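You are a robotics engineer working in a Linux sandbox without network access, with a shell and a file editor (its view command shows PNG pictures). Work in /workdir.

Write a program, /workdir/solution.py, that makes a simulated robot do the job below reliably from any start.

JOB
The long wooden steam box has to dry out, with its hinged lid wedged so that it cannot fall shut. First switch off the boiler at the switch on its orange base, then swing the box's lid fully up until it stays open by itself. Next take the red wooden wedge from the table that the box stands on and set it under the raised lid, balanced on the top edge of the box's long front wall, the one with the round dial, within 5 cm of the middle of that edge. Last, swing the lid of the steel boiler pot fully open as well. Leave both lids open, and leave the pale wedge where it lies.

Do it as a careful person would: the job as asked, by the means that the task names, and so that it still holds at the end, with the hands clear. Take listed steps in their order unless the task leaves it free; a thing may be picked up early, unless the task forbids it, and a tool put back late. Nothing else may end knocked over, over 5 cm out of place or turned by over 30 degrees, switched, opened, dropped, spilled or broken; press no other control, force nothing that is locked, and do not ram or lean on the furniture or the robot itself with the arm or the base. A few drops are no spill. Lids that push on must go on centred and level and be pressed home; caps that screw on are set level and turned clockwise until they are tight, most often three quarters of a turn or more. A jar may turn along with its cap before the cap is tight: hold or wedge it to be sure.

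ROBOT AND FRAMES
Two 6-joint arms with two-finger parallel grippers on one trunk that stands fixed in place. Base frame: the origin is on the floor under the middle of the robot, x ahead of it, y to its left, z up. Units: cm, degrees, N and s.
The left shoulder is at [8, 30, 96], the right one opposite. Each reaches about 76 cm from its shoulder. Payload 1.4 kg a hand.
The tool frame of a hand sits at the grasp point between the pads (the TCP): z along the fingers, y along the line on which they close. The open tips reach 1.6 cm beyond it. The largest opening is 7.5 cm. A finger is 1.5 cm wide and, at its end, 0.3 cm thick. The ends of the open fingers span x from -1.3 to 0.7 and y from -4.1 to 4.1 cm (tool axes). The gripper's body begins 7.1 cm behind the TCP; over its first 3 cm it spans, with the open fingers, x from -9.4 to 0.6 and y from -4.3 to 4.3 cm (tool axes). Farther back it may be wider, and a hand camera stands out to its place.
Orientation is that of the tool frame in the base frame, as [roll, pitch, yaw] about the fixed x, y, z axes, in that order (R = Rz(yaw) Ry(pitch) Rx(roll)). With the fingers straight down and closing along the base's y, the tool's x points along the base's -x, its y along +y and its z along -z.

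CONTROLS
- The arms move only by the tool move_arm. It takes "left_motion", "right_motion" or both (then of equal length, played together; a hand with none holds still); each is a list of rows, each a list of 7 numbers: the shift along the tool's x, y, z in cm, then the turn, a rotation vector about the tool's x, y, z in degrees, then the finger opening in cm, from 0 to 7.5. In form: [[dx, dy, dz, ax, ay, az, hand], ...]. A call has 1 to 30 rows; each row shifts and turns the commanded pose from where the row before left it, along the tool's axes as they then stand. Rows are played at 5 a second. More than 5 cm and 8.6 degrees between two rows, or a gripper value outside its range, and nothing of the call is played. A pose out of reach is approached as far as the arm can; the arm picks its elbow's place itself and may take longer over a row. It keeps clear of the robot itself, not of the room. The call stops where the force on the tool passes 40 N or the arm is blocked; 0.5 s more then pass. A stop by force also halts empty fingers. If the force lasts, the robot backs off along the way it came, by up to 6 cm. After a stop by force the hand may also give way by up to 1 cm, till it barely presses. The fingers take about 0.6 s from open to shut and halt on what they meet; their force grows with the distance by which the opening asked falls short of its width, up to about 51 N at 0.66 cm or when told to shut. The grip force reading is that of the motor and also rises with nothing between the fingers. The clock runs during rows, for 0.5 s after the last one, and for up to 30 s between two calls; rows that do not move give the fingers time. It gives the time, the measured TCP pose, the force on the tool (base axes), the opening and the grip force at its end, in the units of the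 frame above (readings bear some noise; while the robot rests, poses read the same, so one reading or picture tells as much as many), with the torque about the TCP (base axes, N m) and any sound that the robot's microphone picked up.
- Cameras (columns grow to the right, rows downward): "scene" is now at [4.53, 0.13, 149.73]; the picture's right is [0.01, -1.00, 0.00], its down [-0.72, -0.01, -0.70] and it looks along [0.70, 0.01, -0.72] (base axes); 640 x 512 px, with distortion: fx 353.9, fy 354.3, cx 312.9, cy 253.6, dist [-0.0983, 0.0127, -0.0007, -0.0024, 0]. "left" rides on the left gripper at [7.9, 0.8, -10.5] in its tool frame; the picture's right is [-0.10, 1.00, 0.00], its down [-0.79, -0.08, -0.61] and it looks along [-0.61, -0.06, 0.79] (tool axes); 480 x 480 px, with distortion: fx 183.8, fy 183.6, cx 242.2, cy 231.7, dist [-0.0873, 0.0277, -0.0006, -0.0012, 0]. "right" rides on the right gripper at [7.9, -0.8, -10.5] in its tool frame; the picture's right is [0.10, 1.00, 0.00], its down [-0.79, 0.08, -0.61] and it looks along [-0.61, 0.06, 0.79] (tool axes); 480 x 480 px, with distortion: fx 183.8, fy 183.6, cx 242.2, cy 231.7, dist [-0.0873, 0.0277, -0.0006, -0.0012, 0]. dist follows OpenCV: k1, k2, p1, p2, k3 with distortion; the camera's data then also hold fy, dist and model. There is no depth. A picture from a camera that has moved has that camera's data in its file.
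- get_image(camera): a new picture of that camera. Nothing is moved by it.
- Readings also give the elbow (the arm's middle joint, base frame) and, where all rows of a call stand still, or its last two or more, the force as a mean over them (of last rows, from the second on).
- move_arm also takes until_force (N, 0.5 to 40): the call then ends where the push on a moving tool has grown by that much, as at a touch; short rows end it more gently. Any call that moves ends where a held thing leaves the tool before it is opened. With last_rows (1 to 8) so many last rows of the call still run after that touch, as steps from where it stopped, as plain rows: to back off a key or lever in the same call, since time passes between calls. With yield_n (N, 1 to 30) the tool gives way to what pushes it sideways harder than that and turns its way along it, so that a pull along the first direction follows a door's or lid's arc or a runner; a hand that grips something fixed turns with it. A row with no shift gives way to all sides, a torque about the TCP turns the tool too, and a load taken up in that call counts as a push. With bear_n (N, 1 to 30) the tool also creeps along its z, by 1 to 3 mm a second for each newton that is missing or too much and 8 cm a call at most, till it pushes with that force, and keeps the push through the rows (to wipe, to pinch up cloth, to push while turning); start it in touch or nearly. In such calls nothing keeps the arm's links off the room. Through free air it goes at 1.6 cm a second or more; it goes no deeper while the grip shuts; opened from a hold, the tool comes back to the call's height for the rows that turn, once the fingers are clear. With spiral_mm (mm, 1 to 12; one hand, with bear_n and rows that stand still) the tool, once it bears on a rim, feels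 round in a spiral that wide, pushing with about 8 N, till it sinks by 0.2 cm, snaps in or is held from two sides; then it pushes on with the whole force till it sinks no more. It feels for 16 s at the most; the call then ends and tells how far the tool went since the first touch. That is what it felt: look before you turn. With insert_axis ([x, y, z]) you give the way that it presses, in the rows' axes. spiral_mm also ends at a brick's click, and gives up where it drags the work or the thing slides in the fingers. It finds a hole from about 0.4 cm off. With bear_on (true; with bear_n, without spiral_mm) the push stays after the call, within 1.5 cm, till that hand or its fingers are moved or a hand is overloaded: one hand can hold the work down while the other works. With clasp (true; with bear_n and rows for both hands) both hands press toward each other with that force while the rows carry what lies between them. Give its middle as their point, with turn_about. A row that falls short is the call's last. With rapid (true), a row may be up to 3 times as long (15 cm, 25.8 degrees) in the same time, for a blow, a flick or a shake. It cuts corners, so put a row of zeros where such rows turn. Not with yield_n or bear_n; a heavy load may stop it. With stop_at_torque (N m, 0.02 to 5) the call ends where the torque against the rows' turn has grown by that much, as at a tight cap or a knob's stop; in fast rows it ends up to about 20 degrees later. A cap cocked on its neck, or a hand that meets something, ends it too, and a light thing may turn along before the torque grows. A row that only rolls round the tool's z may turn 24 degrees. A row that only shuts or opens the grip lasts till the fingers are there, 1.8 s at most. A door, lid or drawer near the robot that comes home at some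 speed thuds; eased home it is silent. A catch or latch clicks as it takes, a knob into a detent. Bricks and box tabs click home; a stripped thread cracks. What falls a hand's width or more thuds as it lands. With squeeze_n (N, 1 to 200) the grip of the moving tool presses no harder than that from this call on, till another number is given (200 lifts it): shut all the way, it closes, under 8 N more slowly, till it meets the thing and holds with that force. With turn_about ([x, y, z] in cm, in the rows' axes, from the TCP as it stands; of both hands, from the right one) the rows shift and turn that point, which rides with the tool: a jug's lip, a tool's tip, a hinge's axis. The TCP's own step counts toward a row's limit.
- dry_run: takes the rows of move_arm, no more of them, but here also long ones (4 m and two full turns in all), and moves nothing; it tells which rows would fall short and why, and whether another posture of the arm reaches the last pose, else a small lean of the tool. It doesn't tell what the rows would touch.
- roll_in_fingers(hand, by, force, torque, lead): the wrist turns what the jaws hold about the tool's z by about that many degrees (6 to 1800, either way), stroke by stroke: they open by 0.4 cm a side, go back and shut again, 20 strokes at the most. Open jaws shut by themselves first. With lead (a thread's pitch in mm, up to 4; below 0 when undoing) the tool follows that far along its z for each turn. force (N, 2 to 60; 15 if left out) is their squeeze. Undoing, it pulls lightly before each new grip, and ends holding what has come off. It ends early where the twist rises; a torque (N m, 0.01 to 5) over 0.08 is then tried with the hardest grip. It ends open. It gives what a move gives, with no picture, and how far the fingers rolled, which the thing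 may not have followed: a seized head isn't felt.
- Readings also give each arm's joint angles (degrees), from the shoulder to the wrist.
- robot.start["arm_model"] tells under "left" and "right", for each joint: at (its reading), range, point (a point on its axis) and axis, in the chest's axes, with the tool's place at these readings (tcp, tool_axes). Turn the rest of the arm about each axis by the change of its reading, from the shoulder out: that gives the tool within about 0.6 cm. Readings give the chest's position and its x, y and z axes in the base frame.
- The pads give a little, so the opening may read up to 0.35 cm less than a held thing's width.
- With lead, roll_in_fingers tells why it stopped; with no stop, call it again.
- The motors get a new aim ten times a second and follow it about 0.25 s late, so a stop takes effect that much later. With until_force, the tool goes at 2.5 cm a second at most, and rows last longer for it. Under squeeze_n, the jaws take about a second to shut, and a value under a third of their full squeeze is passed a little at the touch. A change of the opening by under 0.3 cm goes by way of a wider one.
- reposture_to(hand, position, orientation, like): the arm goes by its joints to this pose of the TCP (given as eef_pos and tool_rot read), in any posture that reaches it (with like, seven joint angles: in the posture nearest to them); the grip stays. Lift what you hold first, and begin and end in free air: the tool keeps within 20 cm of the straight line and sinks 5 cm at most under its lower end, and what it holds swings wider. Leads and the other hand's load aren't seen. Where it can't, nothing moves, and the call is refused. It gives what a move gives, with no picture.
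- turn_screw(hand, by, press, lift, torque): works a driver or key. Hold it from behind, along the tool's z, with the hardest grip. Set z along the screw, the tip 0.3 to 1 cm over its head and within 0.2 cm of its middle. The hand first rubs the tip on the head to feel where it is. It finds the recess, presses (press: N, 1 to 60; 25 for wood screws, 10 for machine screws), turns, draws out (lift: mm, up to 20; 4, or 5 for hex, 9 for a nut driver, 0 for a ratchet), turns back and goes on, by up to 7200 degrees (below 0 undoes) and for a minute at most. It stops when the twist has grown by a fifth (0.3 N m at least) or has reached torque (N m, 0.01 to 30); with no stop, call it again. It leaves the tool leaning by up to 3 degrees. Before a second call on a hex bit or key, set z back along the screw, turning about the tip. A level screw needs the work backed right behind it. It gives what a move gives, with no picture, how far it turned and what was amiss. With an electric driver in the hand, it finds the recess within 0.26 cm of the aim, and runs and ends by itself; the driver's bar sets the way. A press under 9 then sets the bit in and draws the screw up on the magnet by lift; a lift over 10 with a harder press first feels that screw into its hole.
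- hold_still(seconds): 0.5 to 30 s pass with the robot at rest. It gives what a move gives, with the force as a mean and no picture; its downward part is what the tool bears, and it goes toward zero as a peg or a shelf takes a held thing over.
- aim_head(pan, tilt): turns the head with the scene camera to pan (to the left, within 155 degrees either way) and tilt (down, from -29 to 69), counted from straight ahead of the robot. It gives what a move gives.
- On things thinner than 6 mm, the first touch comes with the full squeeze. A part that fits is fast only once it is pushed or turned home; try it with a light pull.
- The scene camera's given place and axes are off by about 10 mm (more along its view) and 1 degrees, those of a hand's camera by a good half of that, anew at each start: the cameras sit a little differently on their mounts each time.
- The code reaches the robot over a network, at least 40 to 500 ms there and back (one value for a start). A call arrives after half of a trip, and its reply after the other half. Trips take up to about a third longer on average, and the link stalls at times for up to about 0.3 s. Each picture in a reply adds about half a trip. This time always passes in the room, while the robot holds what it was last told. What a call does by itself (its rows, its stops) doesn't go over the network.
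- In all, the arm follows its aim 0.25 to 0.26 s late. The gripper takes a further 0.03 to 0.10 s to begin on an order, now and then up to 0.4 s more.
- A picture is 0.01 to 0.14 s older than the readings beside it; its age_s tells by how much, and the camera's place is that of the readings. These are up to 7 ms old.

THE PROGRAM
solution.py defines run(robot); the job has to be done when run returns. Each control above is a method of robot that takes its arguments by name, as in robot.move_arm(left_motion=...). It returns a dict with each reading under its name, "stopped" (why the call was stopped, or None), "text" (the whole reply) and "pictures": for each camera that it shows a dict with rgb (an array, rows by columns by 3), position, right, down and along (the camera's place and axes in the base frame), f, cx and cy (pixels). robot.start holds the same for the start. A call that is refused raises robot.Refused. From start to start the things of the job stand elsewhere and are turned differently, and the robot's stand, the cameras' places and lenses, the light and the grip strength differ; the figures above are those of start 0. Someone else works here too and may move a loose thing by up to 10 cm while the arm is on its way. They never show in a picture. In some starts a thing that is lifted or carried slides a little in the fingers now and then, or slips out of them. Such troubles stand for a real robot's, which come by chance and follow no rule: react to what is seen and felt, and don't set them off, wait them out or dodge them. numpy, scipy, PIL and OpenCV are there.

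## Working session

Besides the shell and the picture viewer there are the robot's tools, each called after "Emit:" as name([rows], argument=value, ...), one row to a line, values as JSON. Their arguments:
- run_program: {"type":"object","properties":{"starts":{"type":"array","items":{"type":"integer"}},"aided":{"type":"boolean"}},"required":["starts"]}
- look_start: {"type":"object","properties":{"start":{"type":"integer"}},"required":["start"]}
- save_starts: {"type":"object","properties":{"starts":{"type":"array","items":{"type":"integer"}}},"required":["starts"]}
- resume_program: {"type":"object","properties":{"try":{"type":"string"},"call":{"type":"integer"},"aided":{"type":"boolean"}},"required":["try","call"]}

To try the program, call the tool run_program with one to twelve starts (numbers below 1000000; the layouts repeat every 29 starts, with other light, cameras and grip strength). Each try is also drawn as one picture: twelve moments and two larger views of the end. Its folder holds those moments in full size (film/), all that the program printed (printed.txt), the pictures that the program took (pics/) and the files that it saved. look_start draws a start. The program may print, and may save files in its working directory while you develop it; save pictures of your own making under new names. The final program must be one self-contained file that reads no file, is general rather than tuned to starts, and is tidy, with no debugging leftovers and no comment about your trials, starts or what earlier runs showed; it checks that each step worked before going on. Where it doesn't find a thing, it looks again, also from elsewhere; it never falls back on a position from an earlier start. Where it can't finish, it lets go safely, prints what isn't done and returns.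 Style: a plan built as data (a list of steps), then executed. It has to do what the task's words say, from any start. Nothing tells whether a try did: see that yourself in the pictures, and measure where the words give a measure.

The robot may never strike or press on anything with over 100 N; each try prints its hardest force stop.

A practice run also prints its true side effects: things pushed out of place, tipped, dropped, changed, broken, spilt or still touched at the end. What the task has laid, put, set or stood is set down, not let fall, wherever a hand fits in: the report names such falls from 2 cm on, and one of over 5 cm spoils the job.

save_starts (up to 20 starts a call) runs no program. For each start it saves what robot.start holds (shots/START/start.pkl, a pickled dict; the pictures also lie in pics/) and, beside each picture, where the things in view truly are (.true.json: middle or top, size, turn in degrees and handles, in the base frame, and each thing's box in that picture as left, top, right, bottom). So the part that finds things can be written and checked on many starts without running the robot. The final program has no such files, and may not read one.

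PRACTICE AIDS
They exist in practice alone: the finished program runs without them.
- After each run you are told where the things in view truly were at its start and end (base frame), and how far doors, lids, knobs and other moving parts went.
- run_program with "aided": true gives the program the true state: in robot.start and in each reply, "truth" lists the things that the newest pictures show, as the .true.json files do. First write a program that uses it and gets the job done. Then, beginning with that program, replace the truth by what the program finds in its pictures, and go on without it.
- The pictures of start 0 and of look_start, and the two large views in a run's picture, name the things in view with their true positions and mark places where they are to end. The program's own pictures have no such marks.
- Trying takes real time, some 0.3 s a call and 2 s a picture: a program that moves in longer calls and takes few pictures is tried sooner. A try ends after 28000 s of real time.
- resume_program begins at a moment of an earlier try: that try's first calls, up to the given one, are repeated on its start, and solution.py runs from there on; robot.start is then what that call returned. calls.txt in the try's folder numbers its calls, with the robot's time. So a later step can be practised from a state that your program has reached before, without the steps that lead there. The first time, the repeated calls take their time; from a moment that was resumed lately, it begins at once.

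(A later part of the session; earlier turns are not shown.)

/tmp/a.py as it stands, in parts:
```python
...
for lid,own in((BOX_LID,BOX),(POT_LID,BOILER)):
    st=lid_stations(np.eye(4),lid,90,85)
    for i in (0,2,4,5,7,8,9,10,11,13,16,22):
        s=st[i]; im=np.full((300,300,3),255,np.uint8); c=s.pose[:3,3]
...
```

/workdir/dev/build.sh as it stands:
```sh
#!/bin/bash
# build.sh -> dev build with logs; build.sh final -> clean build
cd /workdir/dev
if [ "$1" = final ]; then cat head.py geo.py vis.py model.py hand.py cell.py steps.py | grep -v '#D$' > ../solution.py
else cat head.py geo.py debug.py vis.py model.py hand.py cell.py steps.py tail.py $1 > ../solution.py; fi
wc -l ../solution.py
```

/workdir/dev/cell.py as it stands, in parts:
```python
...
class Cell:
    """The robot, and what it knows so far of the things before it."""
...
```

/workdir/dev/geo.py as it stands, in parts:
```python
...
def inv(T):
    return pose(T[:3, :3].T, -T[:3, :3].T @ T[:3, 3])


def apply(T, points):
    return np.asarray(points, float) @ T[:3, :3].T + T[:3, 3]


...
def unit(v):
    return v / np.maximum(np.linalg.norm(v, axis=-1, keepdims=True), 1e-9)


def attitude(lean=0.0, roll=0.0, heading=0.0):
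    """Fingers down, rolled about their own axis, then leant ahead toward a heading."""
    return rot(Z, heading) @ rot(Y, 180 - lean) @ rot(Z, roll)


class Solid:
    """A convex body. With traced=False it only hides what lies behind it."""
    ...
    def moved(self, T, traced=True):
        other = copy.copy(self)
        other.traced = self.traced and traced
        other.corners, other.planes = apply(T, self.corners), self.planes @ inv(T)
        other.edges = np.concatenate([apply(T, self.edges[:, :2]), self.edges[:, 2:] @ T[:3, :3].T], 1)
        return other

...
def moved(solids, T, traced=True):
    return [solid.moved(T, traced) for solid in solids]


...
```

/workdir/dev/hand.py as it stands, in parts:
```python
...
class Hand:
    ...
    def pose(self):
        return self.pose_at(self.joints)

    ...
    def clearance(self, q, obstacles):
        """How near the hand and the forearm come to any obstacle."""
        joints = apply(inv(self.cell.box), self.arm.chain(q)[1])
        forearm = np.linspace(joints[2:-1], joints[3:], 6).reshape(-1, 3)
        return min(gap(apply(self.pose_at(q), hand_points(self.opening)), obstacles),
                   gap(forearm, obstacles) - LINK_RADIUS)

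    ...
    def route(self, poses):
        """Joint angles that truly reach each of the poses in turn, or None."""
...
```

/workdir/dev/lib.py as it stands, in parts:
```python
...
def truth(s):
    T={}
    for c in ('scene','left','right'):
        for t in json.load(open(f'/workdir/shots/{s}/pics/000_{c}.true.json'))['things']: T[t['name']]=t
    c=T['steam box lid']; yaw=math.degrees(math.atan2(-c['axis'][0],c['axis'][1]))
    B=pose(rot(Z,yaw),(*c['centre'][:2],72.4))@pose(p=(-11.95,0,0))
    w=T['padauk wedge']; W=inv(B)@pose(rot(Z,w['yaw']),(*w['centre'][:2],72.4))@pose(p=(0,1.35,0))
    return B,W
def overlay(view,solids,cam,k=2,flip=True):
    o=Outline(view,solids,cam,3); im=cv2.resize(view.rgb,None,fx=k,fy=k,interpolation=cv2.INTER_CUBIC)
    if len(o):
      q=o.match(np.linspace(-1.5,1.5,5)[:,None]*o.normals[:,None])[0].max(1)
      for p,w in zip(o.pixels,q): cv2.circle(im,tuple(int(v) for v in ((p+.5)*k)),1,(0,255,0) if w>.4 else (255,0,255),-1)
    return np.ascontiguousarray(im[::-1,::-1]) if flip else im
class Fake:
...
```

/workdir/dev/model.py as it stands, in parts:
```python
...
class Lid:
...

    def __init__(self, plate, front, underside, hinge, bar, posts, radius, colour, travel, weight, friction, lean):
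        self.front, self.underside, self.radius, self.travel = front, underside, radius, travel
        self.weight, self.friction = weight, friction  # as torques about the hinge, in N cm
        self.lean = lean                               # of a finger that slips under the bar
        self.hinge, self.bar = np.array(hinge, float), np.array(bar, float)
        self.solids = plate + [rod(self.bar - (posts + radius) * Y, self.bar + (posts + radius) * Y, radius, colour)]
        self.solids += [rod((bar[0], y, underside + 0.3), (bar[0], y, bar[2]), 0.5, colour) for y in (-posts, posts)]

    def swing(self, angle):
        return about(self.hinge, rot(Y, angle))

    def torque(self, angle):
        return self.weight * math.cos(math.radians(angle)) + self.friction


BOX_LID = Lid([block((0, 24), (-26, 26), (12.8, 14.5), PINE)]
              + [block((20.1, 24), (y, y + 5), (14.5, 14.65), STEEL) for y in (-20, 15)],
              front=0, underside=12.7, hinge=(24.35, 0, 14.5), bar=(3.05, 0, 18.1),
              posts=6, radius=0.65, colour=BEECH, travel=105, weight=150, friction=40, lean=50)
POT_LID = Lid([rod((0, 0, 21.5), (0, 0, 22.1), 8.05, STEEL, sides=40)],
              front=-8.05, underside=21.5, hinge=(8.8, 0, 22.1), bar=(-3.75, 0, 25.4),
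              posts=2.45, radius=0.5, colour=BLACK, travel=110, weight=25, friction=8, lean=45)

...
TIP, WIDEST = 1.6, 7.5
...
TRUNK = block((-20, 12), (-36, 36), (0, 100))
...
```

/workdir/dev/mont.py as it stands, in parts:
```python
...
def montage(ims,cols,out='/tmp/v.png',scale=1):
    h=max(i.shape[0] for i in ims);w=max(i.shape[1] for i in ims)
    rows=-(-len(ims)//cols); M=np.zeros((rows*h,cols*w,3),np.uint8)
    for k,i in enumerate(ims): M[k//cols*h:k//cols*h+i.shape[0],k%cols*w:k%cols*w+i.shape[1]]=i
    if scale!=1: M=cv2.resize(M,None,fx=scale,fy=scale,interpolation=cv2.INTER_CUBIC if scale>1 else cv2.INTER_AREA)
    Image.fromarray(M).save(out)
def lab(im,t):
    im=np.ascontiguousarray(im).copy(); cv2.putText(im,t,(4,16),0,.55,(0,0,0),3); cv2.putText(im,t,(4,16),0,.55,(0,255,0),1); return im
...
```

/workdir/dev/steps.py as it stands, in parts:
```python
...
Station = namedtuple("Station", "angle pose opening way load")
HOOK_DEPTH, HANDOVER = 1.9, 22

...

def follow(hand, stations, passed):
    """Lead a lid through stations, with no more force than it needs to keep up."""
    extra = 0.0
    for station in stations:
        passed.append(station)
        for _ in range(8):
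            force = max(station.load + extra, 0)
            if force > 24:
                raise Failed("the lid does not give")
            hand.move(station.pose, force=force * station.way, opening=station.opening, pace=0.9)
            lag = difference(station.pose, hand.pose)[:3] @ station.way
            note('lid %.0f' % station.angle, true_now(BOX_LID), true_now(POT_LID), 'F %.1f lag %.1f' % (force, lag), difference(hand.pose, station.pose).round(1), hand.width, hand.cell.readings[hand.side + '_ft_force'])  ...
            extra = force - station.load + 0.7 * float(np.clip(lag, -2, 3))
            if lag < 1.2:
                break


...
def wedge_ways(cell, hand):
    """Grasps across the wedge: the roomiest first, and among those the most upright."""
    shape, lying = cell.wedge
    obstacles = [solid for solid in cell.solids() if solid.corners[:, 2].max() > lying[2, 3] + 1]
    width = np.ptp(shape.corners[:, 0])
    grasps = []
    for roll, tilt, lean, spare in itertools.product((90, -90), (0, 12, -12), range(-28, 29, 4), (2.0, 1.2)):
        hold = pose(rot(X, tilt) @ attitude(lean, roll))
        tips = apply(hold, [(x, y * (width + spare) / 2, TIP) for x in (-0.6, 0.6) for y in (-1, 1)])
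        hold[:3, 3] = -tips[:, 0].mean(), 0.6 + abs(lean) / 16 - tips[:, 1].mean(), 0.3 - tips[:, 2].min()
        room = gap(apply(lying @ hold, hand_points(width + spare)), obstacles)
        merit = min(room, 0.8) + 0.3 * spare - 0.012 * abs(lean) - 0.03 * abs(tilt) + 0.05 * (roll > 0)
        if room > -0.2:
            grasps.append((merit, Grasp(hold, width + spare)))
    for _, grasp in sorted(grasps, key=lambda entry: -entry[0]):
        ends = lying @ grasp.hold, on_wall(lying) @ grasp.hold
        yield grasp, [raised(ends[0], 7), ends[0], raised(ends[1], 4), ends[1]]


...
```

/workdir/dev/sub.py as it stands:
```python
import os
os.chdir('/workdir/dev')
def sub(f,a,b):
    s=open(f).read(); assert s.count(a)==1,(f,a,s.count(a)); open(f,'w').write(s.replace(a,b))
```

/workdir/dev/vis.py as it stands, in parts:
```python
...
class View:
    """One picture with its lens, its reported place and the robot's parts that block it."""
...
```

View /tmp/v.png

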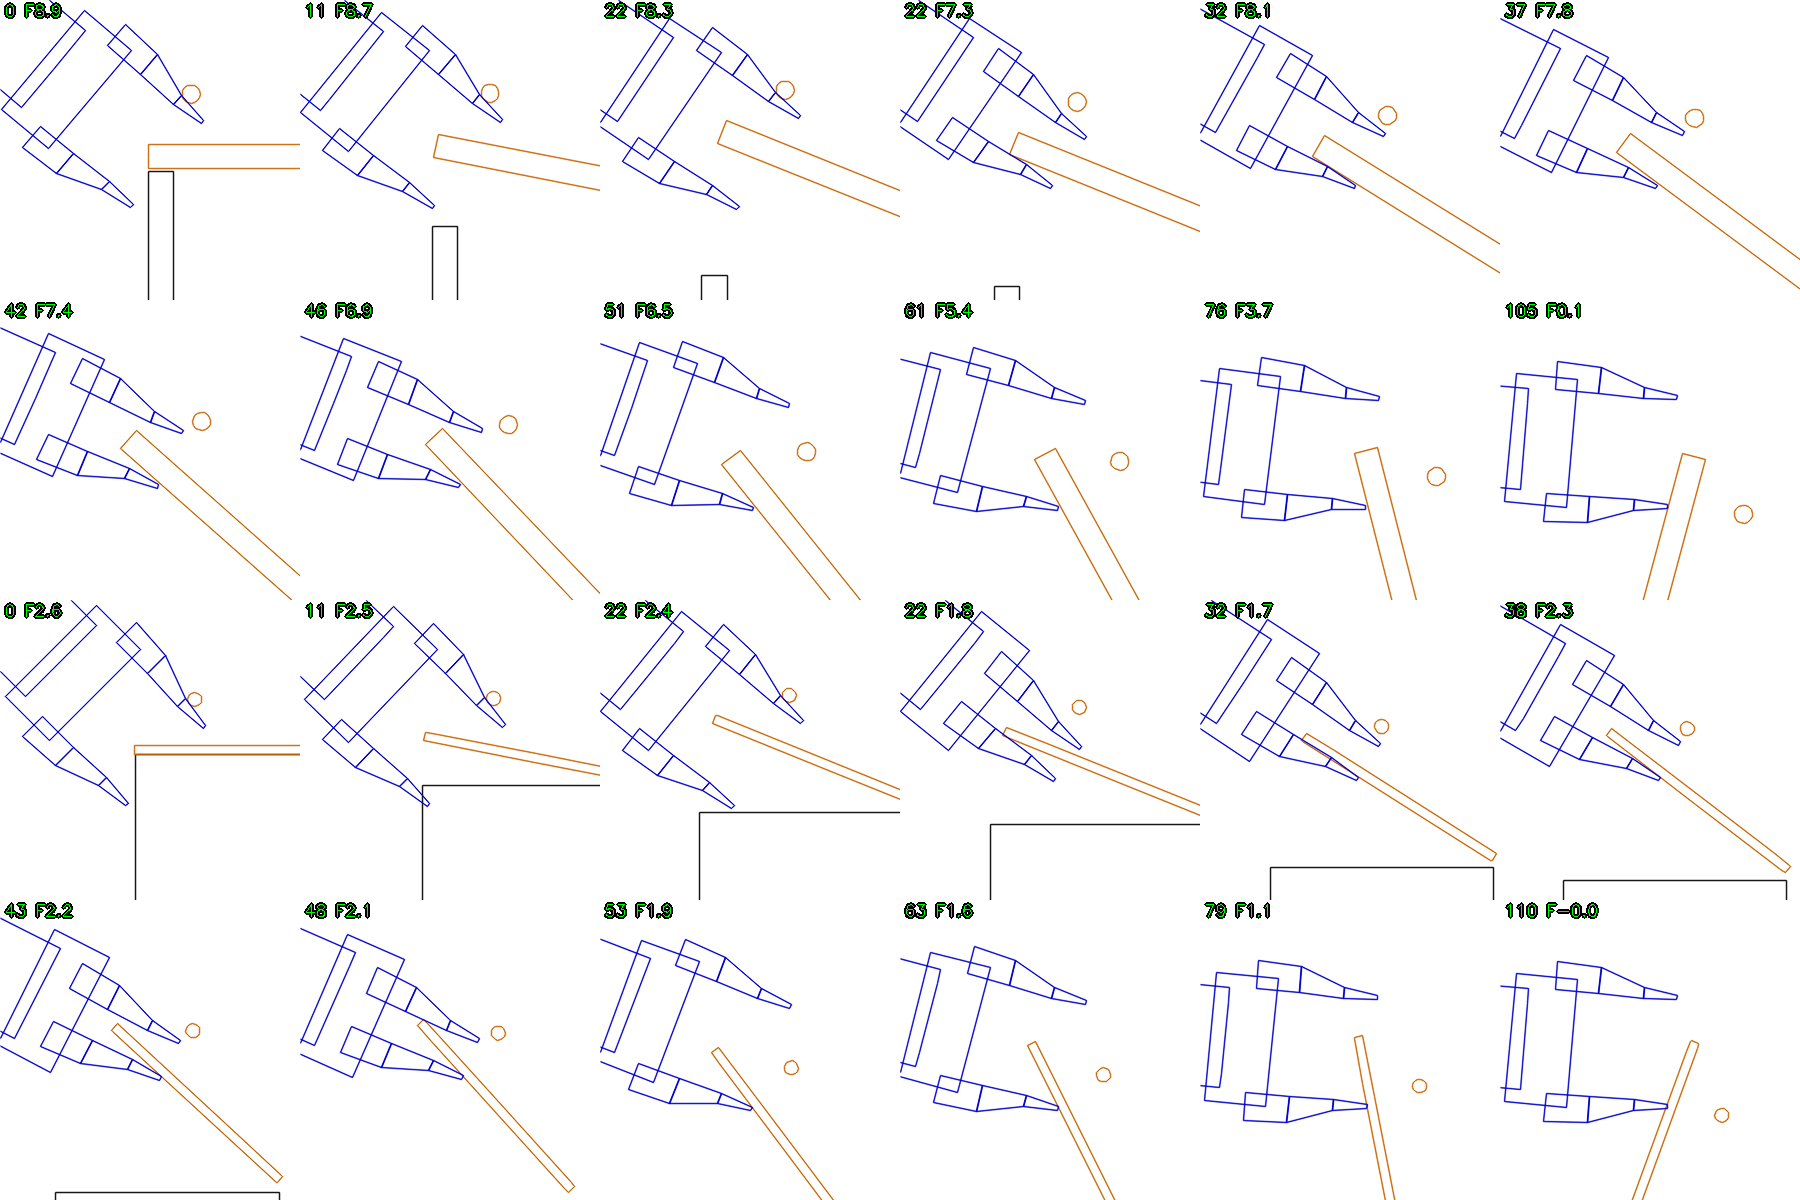

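```bash
cd /workdir/dev && python3 - <<'E'
from sub import *
s=open('steps.py').read()
a=s.index('HOOK_DEPTH, HANDOVER'); b=s.index('def follow(')
s=s[:a]+'''HOOK_DEPTH = 1.9


def lid_stations(frame, lid, roll, last_lean, last_heading):
    """Where the hand has to be, and how it pushes, at angle after angle of a lid.

    At first the upper finger lifts the bar from below. At the handover the jaws narrow, so that the
    lower finger takes the lid's edge; that finger's tip then pushes the underside up to the stop.
    """
    angles, leans = np.transpose(lid.leans + [(80, last_lean)])
    handover, past_bar = angles[-2], np.interp(110, angles + leans, angles)
    edge = np.array([lid.front, 0, lid.underside])
    under = HOOK_DEPTH + (lid.bar - edge) @ attitude(leans[-2] + handover)[:, 2]
    narrow = lid.bar[2] - lid.underside - lid.radius - 0.7

    def station(angle, opening, hooked=False):
        lean = np.interp(angle, angles, leans)
        heading = np.interp(angle, (past_bar, lid.travel), (0, last_heading))
        down, _, ahead = attitude(lean, 0, heading).T
        if hooked:
            touch, along, above = lid.bar, TIP - HOOK_DEPTH, opening / 2 + 0.55 + lid.radius
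        elif lean + angle < 90:
            touch, along, above = edge, TIP - under, -opening / 2
        else:
            touch, along, above = edge + under * X, TIP, -opening / 2
        touch = apply(lid.swing(angle), touch)
        tangent = np.cross(Y, touch - lid.hinge)
        way = unit(unit(tangent) - 0.5 * hooked * down)
        place = pose(attitude(lean, roll, heading), touch - along * ahead + above * down) @ pose(p=0.4 * X)
        return Station(angle, frame @ place, opening, frame[:3, :3] @ way, lid.torque(angle) / (way @ tangent))

    return ([station(angle, WIDEST, hooked=True) for angle in np.linspace(0, handover, 6)]
            + [station(angle, narrow) for angle in np.linspace(handover, past_bar, 5)]
            + [station(angle, WIDEST) for angle in np.linspace(past_bar, lid.travel, 10)])


def lid_ways(lid, cell, hand):
    shoulder = apply(inv(cell.box @ cell.frame(lid)), hand.arm.points[1])
    frame = cell.frame(lid) @ pose(p=np.clip(shoulder[1], -lid.leeway, lid.leeway) * Y)
    bearing = np.clip(math.degrees(math.atan2(-shoulder[1], lid.hinge[0] - shoulder[0])), -25, 25)
    for roll, last_lean in itertools.product((90, -90), (88, 96, 80, 104)):
        stations = lid_stations(frame, lid, roll * hand.outward, last_lean, bearing)
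        entry = [pose(p=-0.5 * Z) @ stations[0].pose @ pose(p=-back * Z) for back in (8, 3.5, 0)]
        beyond = pose(p=stations[-1].way) @ stations[-1].pose
        yield (entry, stations), entry + [station.pose for station in stations] + [beyond]


'''+s[b:]
open('steps.py','w').write(s)
sub('steps.py','0.012 * abs(lean)','0.035 * abs(lean)')
sub('steps.py','0.03 * abs(tilt)','0.04 * abs(tilt)')
sub('model.py','friction, lean):','friction, leans):')
sub('model.py','''        self.lean = lean                               # of a finger that slips under the bar
''','''        self.leans = leans                             # (angle, lean): keeps the lower finger off the rim
        self.leeway = max(posts - 3, 0)                # how far from its middle the bar may be lifted
''')
sub('model.py','lean=50)','leans=[(0, 50), (7, 47), (22, 56)])')
sub('model.py','lean=45)','leans=[(0, 42), (15, 33), (26, 44)])')
E
sed -i 's/st=lid_stations(np.eye(4),lid,90,85)/st=lid_stations(np.eye(4),lid,90,88,0)/; s/for i in (0,2,4,5,7,8,9,10,11,13,16,22)/for i in (0,1,2,3,4,5,6,7,8,9,10,11)/' /tmp/a.py; python3 /tmp/a.py
```

```text
--- 0
chose right 1 [ 12.   4. 133. -26.  99.   9.] [ 14.  27. 140.  -8. 100.  10.]
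chose left 1 [ 10.   4.  48. -27.  90. -90.] [ 26.  55. 137.  -6. 110. -72.]
chose left 1 [ -9.  31.  63.  24.  89. -99.] [ 19.  43. 108.  67.  93. -71.]
    [ 0.14  0.   -0.99] [-0.  1. -0.] [-0.22  1.1   2.23] 5.0 0.23658394813537598
chose right 1 [ 10.   7.  70. -30.  94. -90.] [ 18.  44. 107.  40. 103. -76.]
--- 1
chose right 1 [ -8.  -8. 146. -33.  85.  -5.] [ -6.  20. 152.  -9.  85.  -5.]
chose left 1 [ 18.   9.  65. -29.  89. -90.] [ 47.  45. 130.   2. 124. -55.]
chose left 1 [  4.  21.  62.  16.  91. -86.] [ 33.  44. 123.  69.  94. -57.]
    [ 0.14  0.   -0.99] [-0.  1. -0.] [-0.22  1.1   2.23] 5.0 0.23015880584716797
chose right 1 [  2.  -8.  90. -35.  91. -90.] [  2.  32. 122.  34.  95. -89.]
--- 12
chose right 1 [ 21.   8. 129. -23. 104.  15.] [ 24.  29. 136.  -6. 106.  17.]
chose left 1 [  6.   0.  50. -28.  90. -90.] [ 17.  53. 142.  -9. 103. -79.]
chose left 1 [  3.  30.  69.  23.  90. -87.] [ 13.  40. 109.  65.  92. -77.]
    [ 0.14  0.   -0.99] [-0.  1. -0.] [-0.22  1.1   2.23] 5.0 0.2344369888305664
chose right 1 [ 14.  12.  67. -29.  93. -90.] [ 26.  46. 101.  43. 109. -70.]
--- 18
chose left 1 [ 24.  45.  75.  29. 131.  61.] [ 29.  54.  78.  45. 133.  68.]
neither hand reaches there
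chose left 3 [-92.   4. 116.  21.  84.  44.] [-48.  34. 123.  51.  90.  87.]
    [ 0.14  0.   -0.99] [-0. -1. -0.] [-0.22  1.1   2.23] 5.0 0.2654702663421631
neither hand reaches there
--- 26
chose right 1 [-16.   5. 132. -26.  79. -12.] [-14.  28. 139.  -8.  80. -10.]
chose left 2 [ 21.  22.  31. -36.  89. -91.] [ 47.  68. 112.   8. 125. -55.]
chose left 1 [ 17.  29.  52.   9.  96. -74.] [ 37.  50. 113.  63. 102. -55.]
    [ 0.34  0.   -0.94] [-0.  1. -0.] [-0.55  1.85  2.52] 4.2 0.2353534698486328
chose right 1 [ -7.   4.  69. -31.  85. -95.] [ -2.  44. 111.  38.  95. -90.]
--- 17
chose right 1 [  4.   3. 135. -28.  93.   3.] [  4.  26. 142. -10.  93.   3.]
chose left 1 [ 14.   9.  42. -26.  89. -90.] [ 35.  58. 131.  -3. 116. -66.]
chose left 1 [ -7.  31.  52.  24.  89. -97.] [ 25.  49. 108.  72.  93. -65.]
    [ 0.14  0.   -0.99] [-0.  1. -0.] [-0.22  1.1   2.23] 5.0 0.23714995384216309
chose right 1 [  6.   4.  71. -31.  94. -90.] [ 10.  43. 110.  38.  97. -82.]
```

View /tmp/v.png

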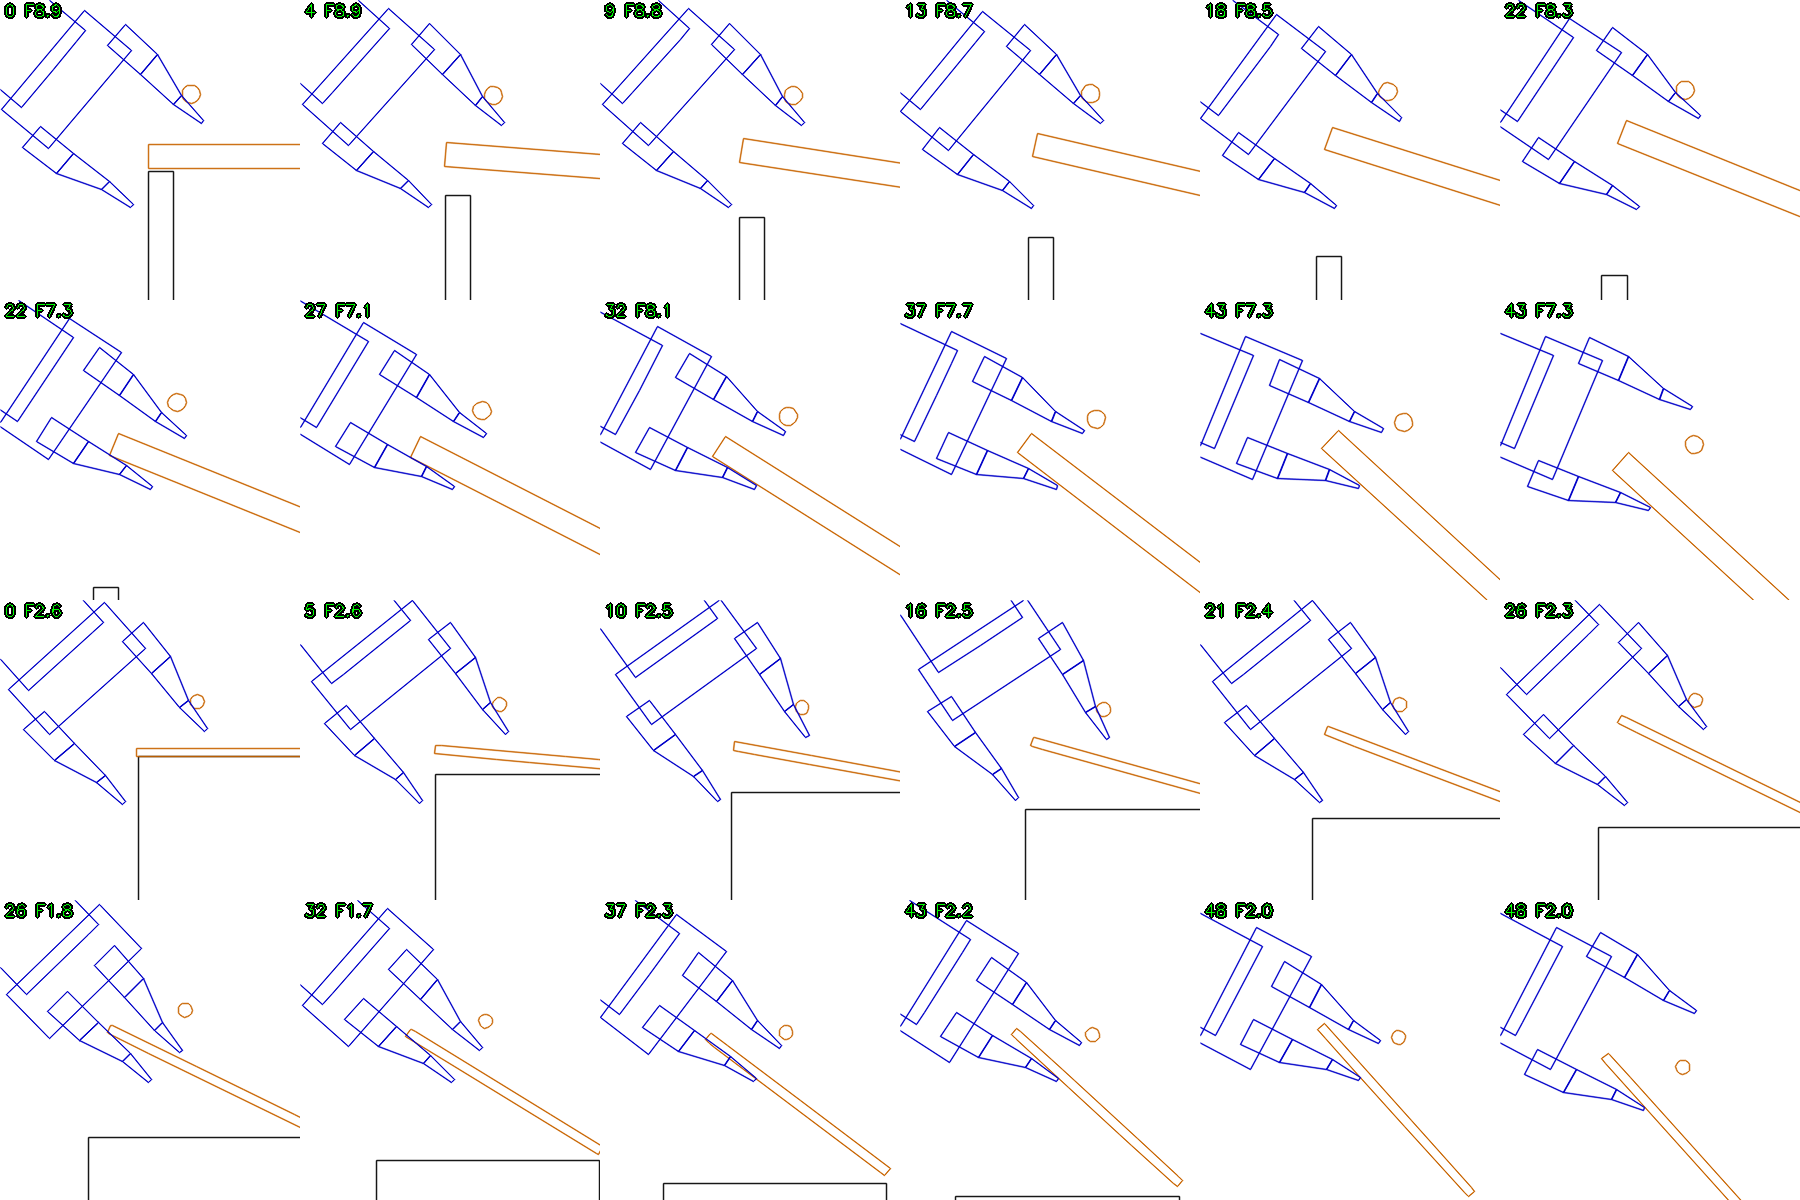

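```bash
cd /workdir/dev && ./build.sh && cat > /tmp/b.py <<'E'
exec(open('/workdir/dev/lib.py').read())
k=18
c=Cell(Fake(k)); c.box,W=truth(k); c.boiler=pose(p=(11.85,-41,0)); h=c.hands[0]; trunk=[TRUNK.moved(inv(c.box))]
for lid in(BOX_LID,POT_LID):
  for way,poses in lid_ways(lid,c,h):
    o=[]
    for p in poses:
        r=h.route([p]); o.append('--' if r is None else '%d%s'%(r[0][2],'' if h.clearance(r[0],trunk)>0 else '!'))
    print(*o)
E
python3 /tmp/b.py
```

```text
1201 ../solution.py
166 167! 166 165 161 158 157 156 154 152 150 148 147 145 142 140 138 136 133 131 126 120 114 108 106
166 167! 166 165 161 158 157 156 154 152 151 150 149 149 145 144 143 141 140 137 132 126 120 114 111
166 167! 166 165 161 158 157 156 154 152 149 146 144 142 138 135 132 129 126 123 118 112 106 101 98
166 167! 166 165 161 158 157 156 154 152 151 151 151 151 148 148 147 146 145 142 136 130 123 117 114
168 169! 167! 167! 162 159 158 157 156 153 151 149 148 146 142 140 138 136 134 131 126 120 114 108 105
168 169! 167! 167! 162 159 158 157 156 153 152 151 150 150 146 145 143 142 140 137 132 126 120 113 111
168 169! 167! 167! 162 159 158 157 156 153 150 147 145 143 138 135 132 129 126 123 118 112 106 100 97
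168 169! 167! 167! 162 159 158 157 156 153 153 152 152 152 149 148 148 147 145 142 136 130 123 116 114
-- -- -- -- -- -- -- -- -- -- -- -- -- -- -- -- 29 48 58 62 61 60 58 57 54
-- -- -- -- -- -- -- -- -- -- -- -- -- -- -- -- 46 59 66 69 68 67 66 64 61
-- -- -- -- -- -- -- -- -- -- -- -- -- -- -- -- -- 28 44 48 47 46 44 43 38
-- -- -- -- -- -- -- -- -- -- -- -- -- -- -- 33 55 66 71 72 71 70 69 67 65
-- -- -- -- -- -- -- -- -- -- -- -- -- -- -- -- 71 77 82 83 80 77 74 70 67
-- -- -- -- -- -- -- -- -- -- -- -- -- -- -- 69 78 84 88 89 86 83 80 76 74
-- -- -- -- -- -- -- -- -- -- -- -- -- -- -- -- 62 68 73 73 70 67 63 59 56
-- -- -- -- -- -- -- -- -- -- -- -- -- -- -- 74 83 89 92 92 89 86 83 79 76
```

Emit:
run_program(starts=[0], aided=true)

```text
start 0: the program ran to its end; ended at 148 s after 98 calls; force stops 0; side effects: none; picture: runs/007_start0/film.png
truly, at the start (base frame, cm): steam boiler switch middle [47.9, -23.0, 77.9], turned to 50.0 degrees (shut 0.0, open 50.0); steam box lid middle [62.9, 18.0, 86.0], turned to -0.0 degrees (shut 0.0, open 105.0); padauk wedge middle [46.2, 37.8, 73.5], turned 0.0 degrees; boiler lid middle [62.7, -23.0, 94.7], turned to -0.0 degrees (shut 0.0, open 110.0); pine wedge middle [46.5, -3.2, 73.5], turned 0.0 degrees
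truly, at the end (base frame, cm): steam boiler switch middle [48.0, -23.0, 76.3], turned to -0.0 degrees (shut 0.0, open 50.0); steam box lid middle [77.7, 18.0, 99.1], turned to 105.0 degrees (shut 0.0, open 105.0); padauk wedge middle [51.9, 16.8, 86.1], turned 0.0 degrees; boiler lid middle [62.7, -23.0, 94.7], turned to -0.0 degrees (shut 0.0, open 110.0); pine wedge middle [46.5, -3.2, 73.5], turned 0.0 degrees
truly, parts that move: steam boiler switch turns from 0 (shut) to 50 (open) degrees: 50 at the start, -0 to 50 on the way, -0 at the end; steam box lid turns from 0 (shut) to 105 (open) degrees: -0 at the start, -0 to 105 on the way, 105 at the end; boiler lid turns from 0 (shut) to 110 (open) degrees: -0 at the start, -0 to -0 on the way, -0 at the end
Trying to set the red wedge on the box's front wall: the left hand cannot reach.
Backing off: the left hand cannot reach.
Trying to set the red wedge on the box's front wall: the left hand has no free way.
Backing off: the left hand cannot reach.
Trying to set the red wedge on the box's front wall: the left hand has no free way.
Backing off: the left hand cannot reach.
Trying to set the red wedge on the box's front wall: the left hand has no free way.
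Backing off: the left hand cannot reach.
Drawing back: the left hand has no free way.
Not done: set the red wedge on the box's front wall.
Not done: swing the pot's lid fully open.
```

```bash
cd /workdir; sed -E 's/ +/ /g' runs/007_start0/log.txt | head -150
```

```text
 0.0 c0 == find the steam box and the boiler
 0.0 c0 bench [0.57, 0.56, 0.57] [0.71]
 0.0 c0 boiler 0.77 [ 11.88 -40.95] [-0.12]
 0.0 c0 calib left 0.57 [-0.4 0.42 -0.1 -0.06 0.17 -0.12]
 0.0 c0 look #0 [0.75] [ 0.83 0.62 0.04 0.65 -3.39 -0.63]
 0.0 c0 == switch off the boiler
 0.0 c0 chose right 1 [ 12. 4. 133. -26. 99. 9.] [ 14. 27. 140. -8. 100. 10.]
 0.0 c0 calib right 0.61 [ 0.28 -0.21 0.6 0.19 0.23 -0.14]
 0.0 c0 look #1 [0.73] [-0.09 -0.28 -0.19 -1.85 -3.19 -1.18]
 0.0 c0 boiler 0.67 [ 11.85 -40.97] [0.06]
 0.0 c0 travel (0, 0, 0) [5.6 4.76 5.23]
 9.0 c1 calib right 0.57 [ 0.3 -0.2 0.54 0.07 0.28 -0.05]
 9.0 c1 look #2 [0.8] [-0.31 0.08 0.12 0.33 -0.05 -0.26]
 9.0 c1 boiler 0.71 [ 11.86 -41.03] [-0.21]
 12.0 c2 look #3 [0.73] [-0.07 0.13 0.07 0.02 0.26 -0.05]
 12.0 c2 boiler 0.66 [ 11.88 -41.02] [-0.15]
 . settle [-0.41 0.15 0.1 0.04 0.43 0.07] dq [-0.15 0.6 -0.55 -0.34 0.01 -0.09] q [ 11.5 20.4 130.2 -11.7 96.1 7.2]
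 . settle [ 0.07 -0.07 -0.08 -0.04 0.14 -0.19] dq [-0.07 0.33 -0.3 -0.47 -0.07 -0.16] q [ 11.1 21.4 129.5 -12.3 96.1 7. ]
 14.1 c3 settled [ 0.07 -0.07 -0.08 -0.04 0.14 -0.19] dq [-0.07 0.33 -0.3 -0.47 -0.07 -0.16]
 16.6 c4 !! click None
 16.6 c4 press 1 [-0.28 -0.11 0.04 -0.06 0.64 -0.23] -0.0
 20.4 c6 calib right 0.58 [ 0.28 -0.2 0.58 0.08 0.3 -0.06]
 20.4 c6 look #4 [0.76] [-0. -0.01 0.02 0. 0.12 -0.21]
 20.4 c6 boiler 0.58 [ 11.88 -41.05] [-0.37]
 20.4 c6 switch {23: 0.10633376296721027, -27: 0.699338481991607}
 20.4 c6 == swing the box's lid fully up
 20.4 c6 chose left 1 [ 10. 7. 38. -23. 89. -90.] [ 26. 60. 135. -3. 109. -72.]
 20.4 c6 travel (0, 0, 0) [6.24 6.2 6.29]
 24.3 c7 calib left 0.57 [-0.4 0.42 -0.1 -0.06 0.17 -0.11]
 24.3 c7 look #5 [0.74] [ 0.01 -0.02 0. -0.01 -0.03 -0.02]
 24.3 c7 travel (-3, 0, 3) [5.03 5.03 5.05]
 29.9 c8 calib left 0.87 [-0.42 0.39 -0.07 -0.07 0.29 -0.27]
 29.9 c8 look #6 [0.68] [-0.3 -0.23 0.25 0.18 -0.16 -0.44]
 32.3 c9 look #7 [0.61] [-0.07 0.05 0.01 0.11 0.14 -0.11]
 . settle [-0.49 0.07 -0.12 0.2 0.74 0.06] dq [-0.22 0.51 -0.47 -0.81 -0.16 -0.35] q [ 22.7 17.3 130.5 -11.6 107. -73.9]
 . settle [ 0.1 -0.01 0.14 -0.08 -0.08 0.2 ] dq [-0.21 0.54 -0.13 -1.12 -0.27 -0.51] q [ 22.5 17.9 129.6 -12.2 107. -74. ]
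 34.1 c10 settled [ 0.1 -0.01 0.14 -0.08 -0.08 0.2 ] dq [-0.21 0.54 -0.13 -1.12 -0.27 -0.51]
 35.8 c11 look #8 [0.59] [ 0.02 0.01 -0.03 -0.12 0.24 -0.1 ]
 . settle [-0.38 0.02 -0.05 -0.01 0.44 -0.04] dq [-0.19 0.56 -0.7 -0.23 -0.1 -0.2 ] q [ 21.1 25.3 125.7 -15.6 105.8 -75.1]
 . settle [ 0.11 0.03 0.08 -0.02 0.04 0.17] dq [-0.12 0.51 -0.31 -0.63 -0.16 -0.29] q [ 20.9 25.9 124.7 -15.6 105.9 -75.2]
 37.8 c12 settled [ 0.11 0.03 0.08 -0.02 0.04 0.17] dq [-0.12 0.51 -0.31 -0.63 -0.16 -0.29]
 40.5 c13 lid 0 0.6 -0.0 F 8.9 lag -0.4 [ 0.4 -0.1 0.2 -0.3 -1.3 0.2] 7.43 [-1.6, -0.2, -9.8]
 41.6 c14 lid 4 4.3 -0.0 F 8.6 lag -0.0 [ 0.3 -0. -0.1 0.1 -1.3 0.1] 7.43 [-7.3, 0.7, -10.4]
 42.7 c15 lid 9 7.3 -0.0 F 8.5 lag 0.4 [ 0.1 -0. -0.4 0.4 -0.5 0.2] 7.43 [-5.0, 0.8, -10.2]
 44.0 c16 lid 13 10.3 -0.0 F 8.6 lag 0.8 [-0.2 -0. -0.8 0.3 0.6 0.1] 7.43 [-3.4, -1.0, -9.4]
 45.3 c17 lid 18 15.9 -0.0 F 9.0 lag 0.4 [-0.1 -0. -0.4 0.1 0.3 0.5] 7.41 [-7.4, -0.8, -8.0]
 46.4 c18 lid 22 22.5 -0.0 F 9.1 lag -0.6 [ 0.3 -0. 0.5 -0.1 -1.6 0.6] 7.45 [-9.8, 1.6, -7.4]
 47.5 c19 lid 22 22.1 -0.0 F 7.7 lag -0.7 [ 0.2 0. 0.7 0. -2.2 0.7] 4.09 [-7.8, 0.9, -8.4]
 48.5 c20 lid 27 24.7 -0.0 F 7.0 lag 0.4 [-0.1 0. -0.4 0.1 -0.1 0.8] 4.09 [-5.2, 0.3, -8.0]
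 50.0 c21 lid 32 29.4 -0.0 F 8.3 lag 0.5 [-0.2 0. -0.5 -0. 0.2 0.5] 4.08 [-3.5, -1.5, -7.7]
 51.1 c22 lid 37 33.7 -0.0 F 8.2 lag 0.8 [-0.3 -0. -0.7 0.4 1.1 0.5] 4.08 [-7.5, -0.2, -7.2]
 52.2 c23 lid 43 40.6 -0.0 F 8.4 lag 0.3 [-0.2 0. -0.2 -0.2 0. 0.3] 4.08 [-7.5, 0.9, -7.1]
 53.5 c24 lid 43 42.9 -0.0 F 8.5 lag -0.4 [ 0.1 -0.1 0.5 -0. -1.5 0.1] 7.52 [-3.5, 0.6, -5.3]
 54.5 c25 lid 50 47.6 -0.0 F 7.6 lag 0.3 [-0.4 -0.1 -0. -0.1 0.2 0. ] 7.52 [-13.0, 1.1, -5.7]
 55.6 c26 lid 56 54.6 -0.0 F 7.1 lag 0.4 [-0.5 0. -0.1 -0.2 0.7 0.2] 7.52 [-9.6, 1.2, -4.9]
 56.7 c27 lid 63 61.8 -0.0 F 6.6 lag 0.4 [-0.5 0. 0.1 -0.2 0.3 0.3] 7.52 [-9.7, 1.6, -2.6]
 58.0 c28 lid 70 69.4 -0.0 F 6.1 lag 0.2 [-0.4 -0. 0.3 -0.1 0.1 0.2] 7.52 [-9.3, 1.5, -1.7]
 59.2 c29 lid 77 76.5 -0.0 F 5.4 lag 0.2 [-0.3 0. 0.3 -0.2 0.1 0.2] 7.52 [-13.3, 1.2, -1.7]
 60.6 c30 lid 84 84.1 -0.0 F 4.7 lag 0.1 [-0.2 0.1 0.3 -0.3 -0.5 0.2] 7.52 [-14.2, 2.8, -1.3]
 61.9 c31 lid 91 91.4 -0.0 F 3.9 lag 0.1 [-0.1 0. 0.3 -0.2 -0.6 0.2] 7.52 [-13.0, 1.1, -2.2]
 63.4 c32 lid 98 98.4 -0.0 F 3.1 lag 0.2 [-0.2 0. 0.4 -0.2 -0.3 0.1] 7.51 [-11.2, 1.4, -1.3]
 64.9 c33 lid 105 105.0 -0.0 F 2.4 lag 0.4 [-0.3 -0.1 0.3 0.1 0.2 0.3] 7.52 [-15.6, 2.1, -1.7]
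 66.4 c34 home 105.0 [-0.14 -0.17 0.25 0.21 1.51 0.35]
 68.7 c35 travel (0, 0, 0) [7.83 4.43 7.2 ]
 72.4 c36 look #9 [0.67] [ 0.03 0.21 -0.04 -0.11 0.18 0.03]
 72.4 c36 lid angle 105.0 105.0 [66 60 44 44 41 34 35 32 25 19 14 11 9 8 6 5 4 9 9 11 11 9 10 16 11 7 7 8 6 7 10 12 16 19 12 12 19 16 14 19 8 11 19]
 72.4 c36 == set the red wedge on the box's front wall
 72.4 c36 look #10 [0.67] [ 0.01 0.07 -0.01 -0.05 0.07 -0.01]
 72.4 c36 travel (0, 0, 0) [7.2 6.19 9. ]
 77.9 c37 look #12 [0.71] [ 0.06 -0.26 0.07 -0.36 -0.32 -0. ]
 . wedge? 0 0 0 0.74 0.97
 . wedge? 0 0 180 0.72 0.96
 . wedge? 0 1 0 0.49 0.48
 . wedge? 0 1 180 0.49 0.42
 77.9 c37 wedge #13 1.71 0 [-4.84 21.17 0.01] [-0.13 -0.44 -0.19] true [-4.75 21.15 -0. 0. 0. ]
 77.9 c37 chose left 1 [ -8. 37. 45. 34. 89. -98.] [ 19. 53. 100. 81. 91. -71.]
 80.7 c38 travel (0, 0, 0) [7.77 1.51 1.51]
 83.0 c39 look #14 [0.53] [-0.05 -0.04 -0.03 -0.03 -0.21 0.06]
 . wedge? 0 0 0 0.79 0.95
 . wedge? 0 0 180 0.62 0.93
 . wedge? 0 1 0 0.49 0.52
 . wedge? 0 1 180 0.36 0.46
 83.0 c39 wedge #15 1.75 0 [-4.86 21.19 0.01] [-0.39 0.11 -0.06] true [-4.75 21.15 -0. 0. 0. ]
 83.0 c39 chose left 1 [ -8. 37. 45. 35. 89. -98.] [ 19. 53. 98. 82. 91. -71.]
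 86.4 c40 look #16 [0.55] [ 0.2 -1.72 -0.11 -0.44 0.37 2.63]
 . wedge? 0 0 0 0.72 1.0
 . wedge? 0 0 180 0.53 0.93
 . wedge? 0 1 0 0.38 0.61
 . wedge? 0 1 180 0.22 0.56
 86.4 c40 wedge #17 1.72 0 [-4.63 19.46 -0.01] [-0.5 0.05 2.45] true [-4.75 21.15 -0. 0. 0. ]
 89.1 c41 look #18 [0.52] [-0.07 0.58 -0.04 0.15 -0.15 -0.95]
 . wedge? 0 0 0 0.8 0.98
 . wedge? 0 0 180 0.61 0.97
 . wedge? 0 1 0 0.48 0.58
 . wedge? 0 1 180 0.35 0.53
 89.1 c41 wedge #19 1.78 0 [-4.83 21.17 0. ] [-0.31 -0.02 -0.19] true [-4.75 21.15 -0. 0. 0. ]
 89.1 c41 chose left 1 [ -10. 37. 46. 35. 89. -101.] [ 18. 52. 99. 81. 91. -71.]
 91.8 c42 travel (0, 0, 0) [1.29 1.29 1.4 ]
 93.2 c43 look #20 [0.53] [-0.11 0.58 -0.02 0.04 -0.06 -0.83]
 . wedge? 0 0 0 0.81 0.98
 . wedge? 0 0 180 0.63 0.96
 . wedge? 0 1 0 0.49 0.56
 . wedge? 0 1 180 0.37 0.54
 93.2 c43 wedge #21 1.79 0 [-4.84 21.18 0.01] [-0.34 -0.03 -0.08] true [-4.75 21.15 -0. 0. 0. ]
 93.2 c43 chose left 1 [ -10. 37. 46. 35. 89. -101.] [ 19. 52. 99. 81. 91. -71.]
 96.3 c44 look #22 [0.46] [-0.09 0.98 0.06 0.07 -0.2 -1.16]
 . wedge? 0 0 0 0.73 0.99
 . wedge? 0 0 180 0.56 0.93
 . wedge? 0 1 0 0.41 0.57
 . wedge? 0 1 180 0.36 0.59
 96.3 c44 wedge #23 1.72 0 [-4.84 21.14 0. ] [-0.56 0.06 -0.05] true [-4.75 21.15 -0. 0. 0. ]
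 96.3 c44 grasp [-4.95 22.01 2.06] [ 0.07 -0.01 -1. ] 5.0
 . settle [ 0.3 0.83 0.58 0.77 -0.91 -1.04] dq [-0.52 0.49 0.45 -0.21 -0.32 -0.62] q [ -9.3 41.4 97.7 39.1 89.4 -99.7]
 . settle [-0.15 0.34 -0.09 0.31 0.04 -0.16] dq [-0.12 0.55 0.03 0.16 -0.59 -0.05] q [ -8.8 42.1 98.1 39. 89.2 -98.3]
 . settle [-0.04 0.11 -0.09 -0.27 -0.15 -0.2 ] dq [ 0.17 0.61 -0.29 0.52 -0.27 0.43] q [ -8.7 42.1 98. 39. 88.6 -98.2]
 . settle [-0.3 -0.11 -0.21 -0.32 0.56 0.2 ] dq [ 0.17 0.43 -0.51 0.32 -0.04 0.21] q [ -8.4 42.3 97.9 39.6 88.7 -97.5]
 . settle [ 0.11 -0.14 -0.03 -0.03 -0.1 0.12] dq [-0.03 0.26 -0.34 0.44 0. -0.1 ] q [ -8.2 42.3 97.5 39.3 88.9 -97.4]
103.0 c49 settled [-0.15 -0.06 -0.13 -0.21 0.48 0.21] dq [-0.04 0.01 -0.17 0.02 0.14 -0.33]
 . settle [ 0.36 0.11 0.54 0.25 -0.47 -0.07] dq [-0.04 0.48 0.39 -0.5 -0.03 -0.25] q [ -8.4 45.2 97.9 35.6 89.1 -97.8]
 . settle [ 0.11 -0. -0.07 0.21 -0.17 -0.18] dq [-0.14 0.33 0.42 -0.19 -0.22 -0.16] q [ -8.3 45.8 98.5 34.7 89.1 -97.8]
 . settle [ 0.11 -0.02 -0.09 -0.08 -0.21 -0.1 ] dq [-0.13 0.14 0.48 0.12 -0.1 -0.06] q [ -8.4 45.8 98.5 34.7 88.8 -97.8]
 . settle [-0.22 -0.03 -0.15 -0.09 0.5 -0.09] dq [-0.11 -0.04 0.43 -0.15 -0.08 0.04] q [ -8.4 45.8 98.6 35.3 88.9 -97.8]
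 . settle [-0.11 0.03 -0.17 -0.14 0.09 0.2 ] dq [ 0. -0.24 0.28 0.1 0.04 -0.05] q [ -8.5 45.8 98.7 34.8 88.8 -97.6]
108.9 c55 settled [-0.07 0.06 -0.13 -0.03 0.1 0.11] dq [ 0.11 -0.41 0.21 0.22 0.05 -0.05]
108.9 c55 look #24 [0.39, 0.39, 0.32] [-0.04 0.03 -0.16 -0.42 0.34 -0.25]
 . wedge? 0 0 0 0.64 0.99
 . wedge? 0 0 180 0.35 0.96
 . wedge? 0 1 0 0.37 0.67
 . wedge? 0 1 180 0.3 0.49
108.9 c55 wedge #25 1.63 0 [-4.81 21.21 -0.02] [-0.57 0.04 -0.4 ] true [-4.75 21.15 -0. 0. 0. ]
115.1 c57 gripped 2.91 [-5.05 21.15 0.1 0. 5. ]
121.2 c58 look #26 [0.76] [ 0.14 -0.05 -0.04 0.26 0.28 0.27]
121.2 c58 in hand #27 0.63 [-0.29 -0.03 -0.04 -3.24 0.7 -0.1 ] at [ 0.99 -0.26 15.78] [ 0.25 -2.98 0.2 ] true [ 0.95 0.05 15.7 0. 5. ] 2.91
 . settle [-0.06 -0.02 0.15 0.93 -0.47 0.3 ] dq [-0.06 0.94 -1.03 0.52 -0.34 -0.16] q [ 18. 56.4 43.9 81.8 90.1 -71. ]
 . settle [-0.01 -0.14 -0.05 0.08 0.12 -0.21] dq [-0.24 0.64 -0.61 0.25 -0.36 -0.12] q [ 17.8 57.1 42.9 82.4 89.1 -71.7]
 . settle [-0.01 -0.14 -0.05 0.08 0.12 -0.21] dq [-0.41 0.36 -0.22 0.03 -0.4 -0.08] q [ 17.8 57.1 42.9 82.4 89.1 -71.7]
 . settle [ 0.11 0.02 -0.21 -0.2 -0.11 0.08] dq [-0.29 0.27 -0.52 0.58 -0.25 -0.04] q [ 17.5 56.9 43.6 81.6 88.9 -71.7]
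 . settle [-0.12 0.1 -0.06 -0.02 0.46 0.09] dq [-0.17 0.06 -0.28 0.12 -0.12 0. ] q [ 17.5 57. 43.1 82.6 88.9 -71.7]
128.1 c64 settled [-0.05 -0.01 -0.07 -0.08 0.27 -0.02] dq [-0.14 -0.12 -0.09 -0.11 0.03 0.04]
128.1 c64 look #28 [0.79] [-0.06 -0.12 -0.04 0.18 0.06 0.01]
128.1 c64 in hand #29 0.64 [ 0.11 0.06 -0.04 -1.07 -0.77 -0.45] at [ 0.84 -0.02 14.04] [-0.66 -0.72 0.46] true [ 0.75 0.25 13.9 0. 1. ] 2.91
 . settle [ 0.19 0. 0.49 -0.36 -0.81 0.25] dq [-0.04 0.49 -0.05 0.12 0.11 -0.11] q [ 17.6 57. 43.9 81.1 89. -71.9]
 . settle [-0.07 0.01 -0.04 -0.09 0.04 -0.15] dq [-0.03 0.82 -0.73 0.47 0.2 0.05] q [ 17.7 57.3 44.6 81. 89. -72.2]
131.3 c66 settled [-0.07 0.01 -0.04 -0.09 0.04 -0.15] dq [-0.03 0.82 -0.73 0.47 0.2 0.05]
131.3 c66 look #30 [0.81] [-0. 0.03 0.01 -0.09 -0.21 0.21]
131.3 c66 in hand #31 0.62 [ 0. -0. -0. -0.17 0.06 0.15] at [ 0.83 0.04 13.17] [-0.58 -0.8 -0.09] true [ 0.85 0.25 13.1 0. 1. ] 2.9
134.1 c67 down [ 0.08 -0.09 0.05 -0.67 -0.98 -0.21] [ 0.95 0.15 12.6 0. 1. ]
136.6 c69 released [ 0.95 0.15 12.6 0. 0. ]
136.6 c69 FAILED the left hand cannot reach
136.6 c69 == set the red wedge on the box's front wall
```

```bash
cd /workdir/dev && cat > show.py <<'E'
exec(open('/workdir/dev/lib.py').read())
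import glob
def load(run):
    return pickle.load(open(glob.glob(f'/workdir/runs/{int(run):03d}_*')[0]+'/log.pkl','rb'))
def unpack(e):
    n,d,sol,cam=e; K=d['K']
    v=View(dict(rgb=d['rgb'],f=K[0,0],fy=K[1,1],cx=K[0,2],cy=K[1,2],dist=d['dist'],right=X,down=Y,along=Z,position=0*X))
    v.blockers=[Solid(c) for c in d['blockers']]
    return v,[Solid(*s) for s in sol],cam
if __name__=='__main__':
    L=load(sys.argv[1]); ims=[]
    for i in sys.argv[2].split(','):
        v,sol,cam=unpack(L[int(i)]); ims.append(lab(overlay(v,sol,cam,float(sys.argv[4]) if len(sys.argv)>4 else 1,L[int(i)][0]!='scene' and v.rgb.shape[1]==480),'#'+i))
    montage(ims,int(sys.argv[3]))
E
python3 show.py 7 9,14,16,24,25,31 3
```

```text
(no output)
```

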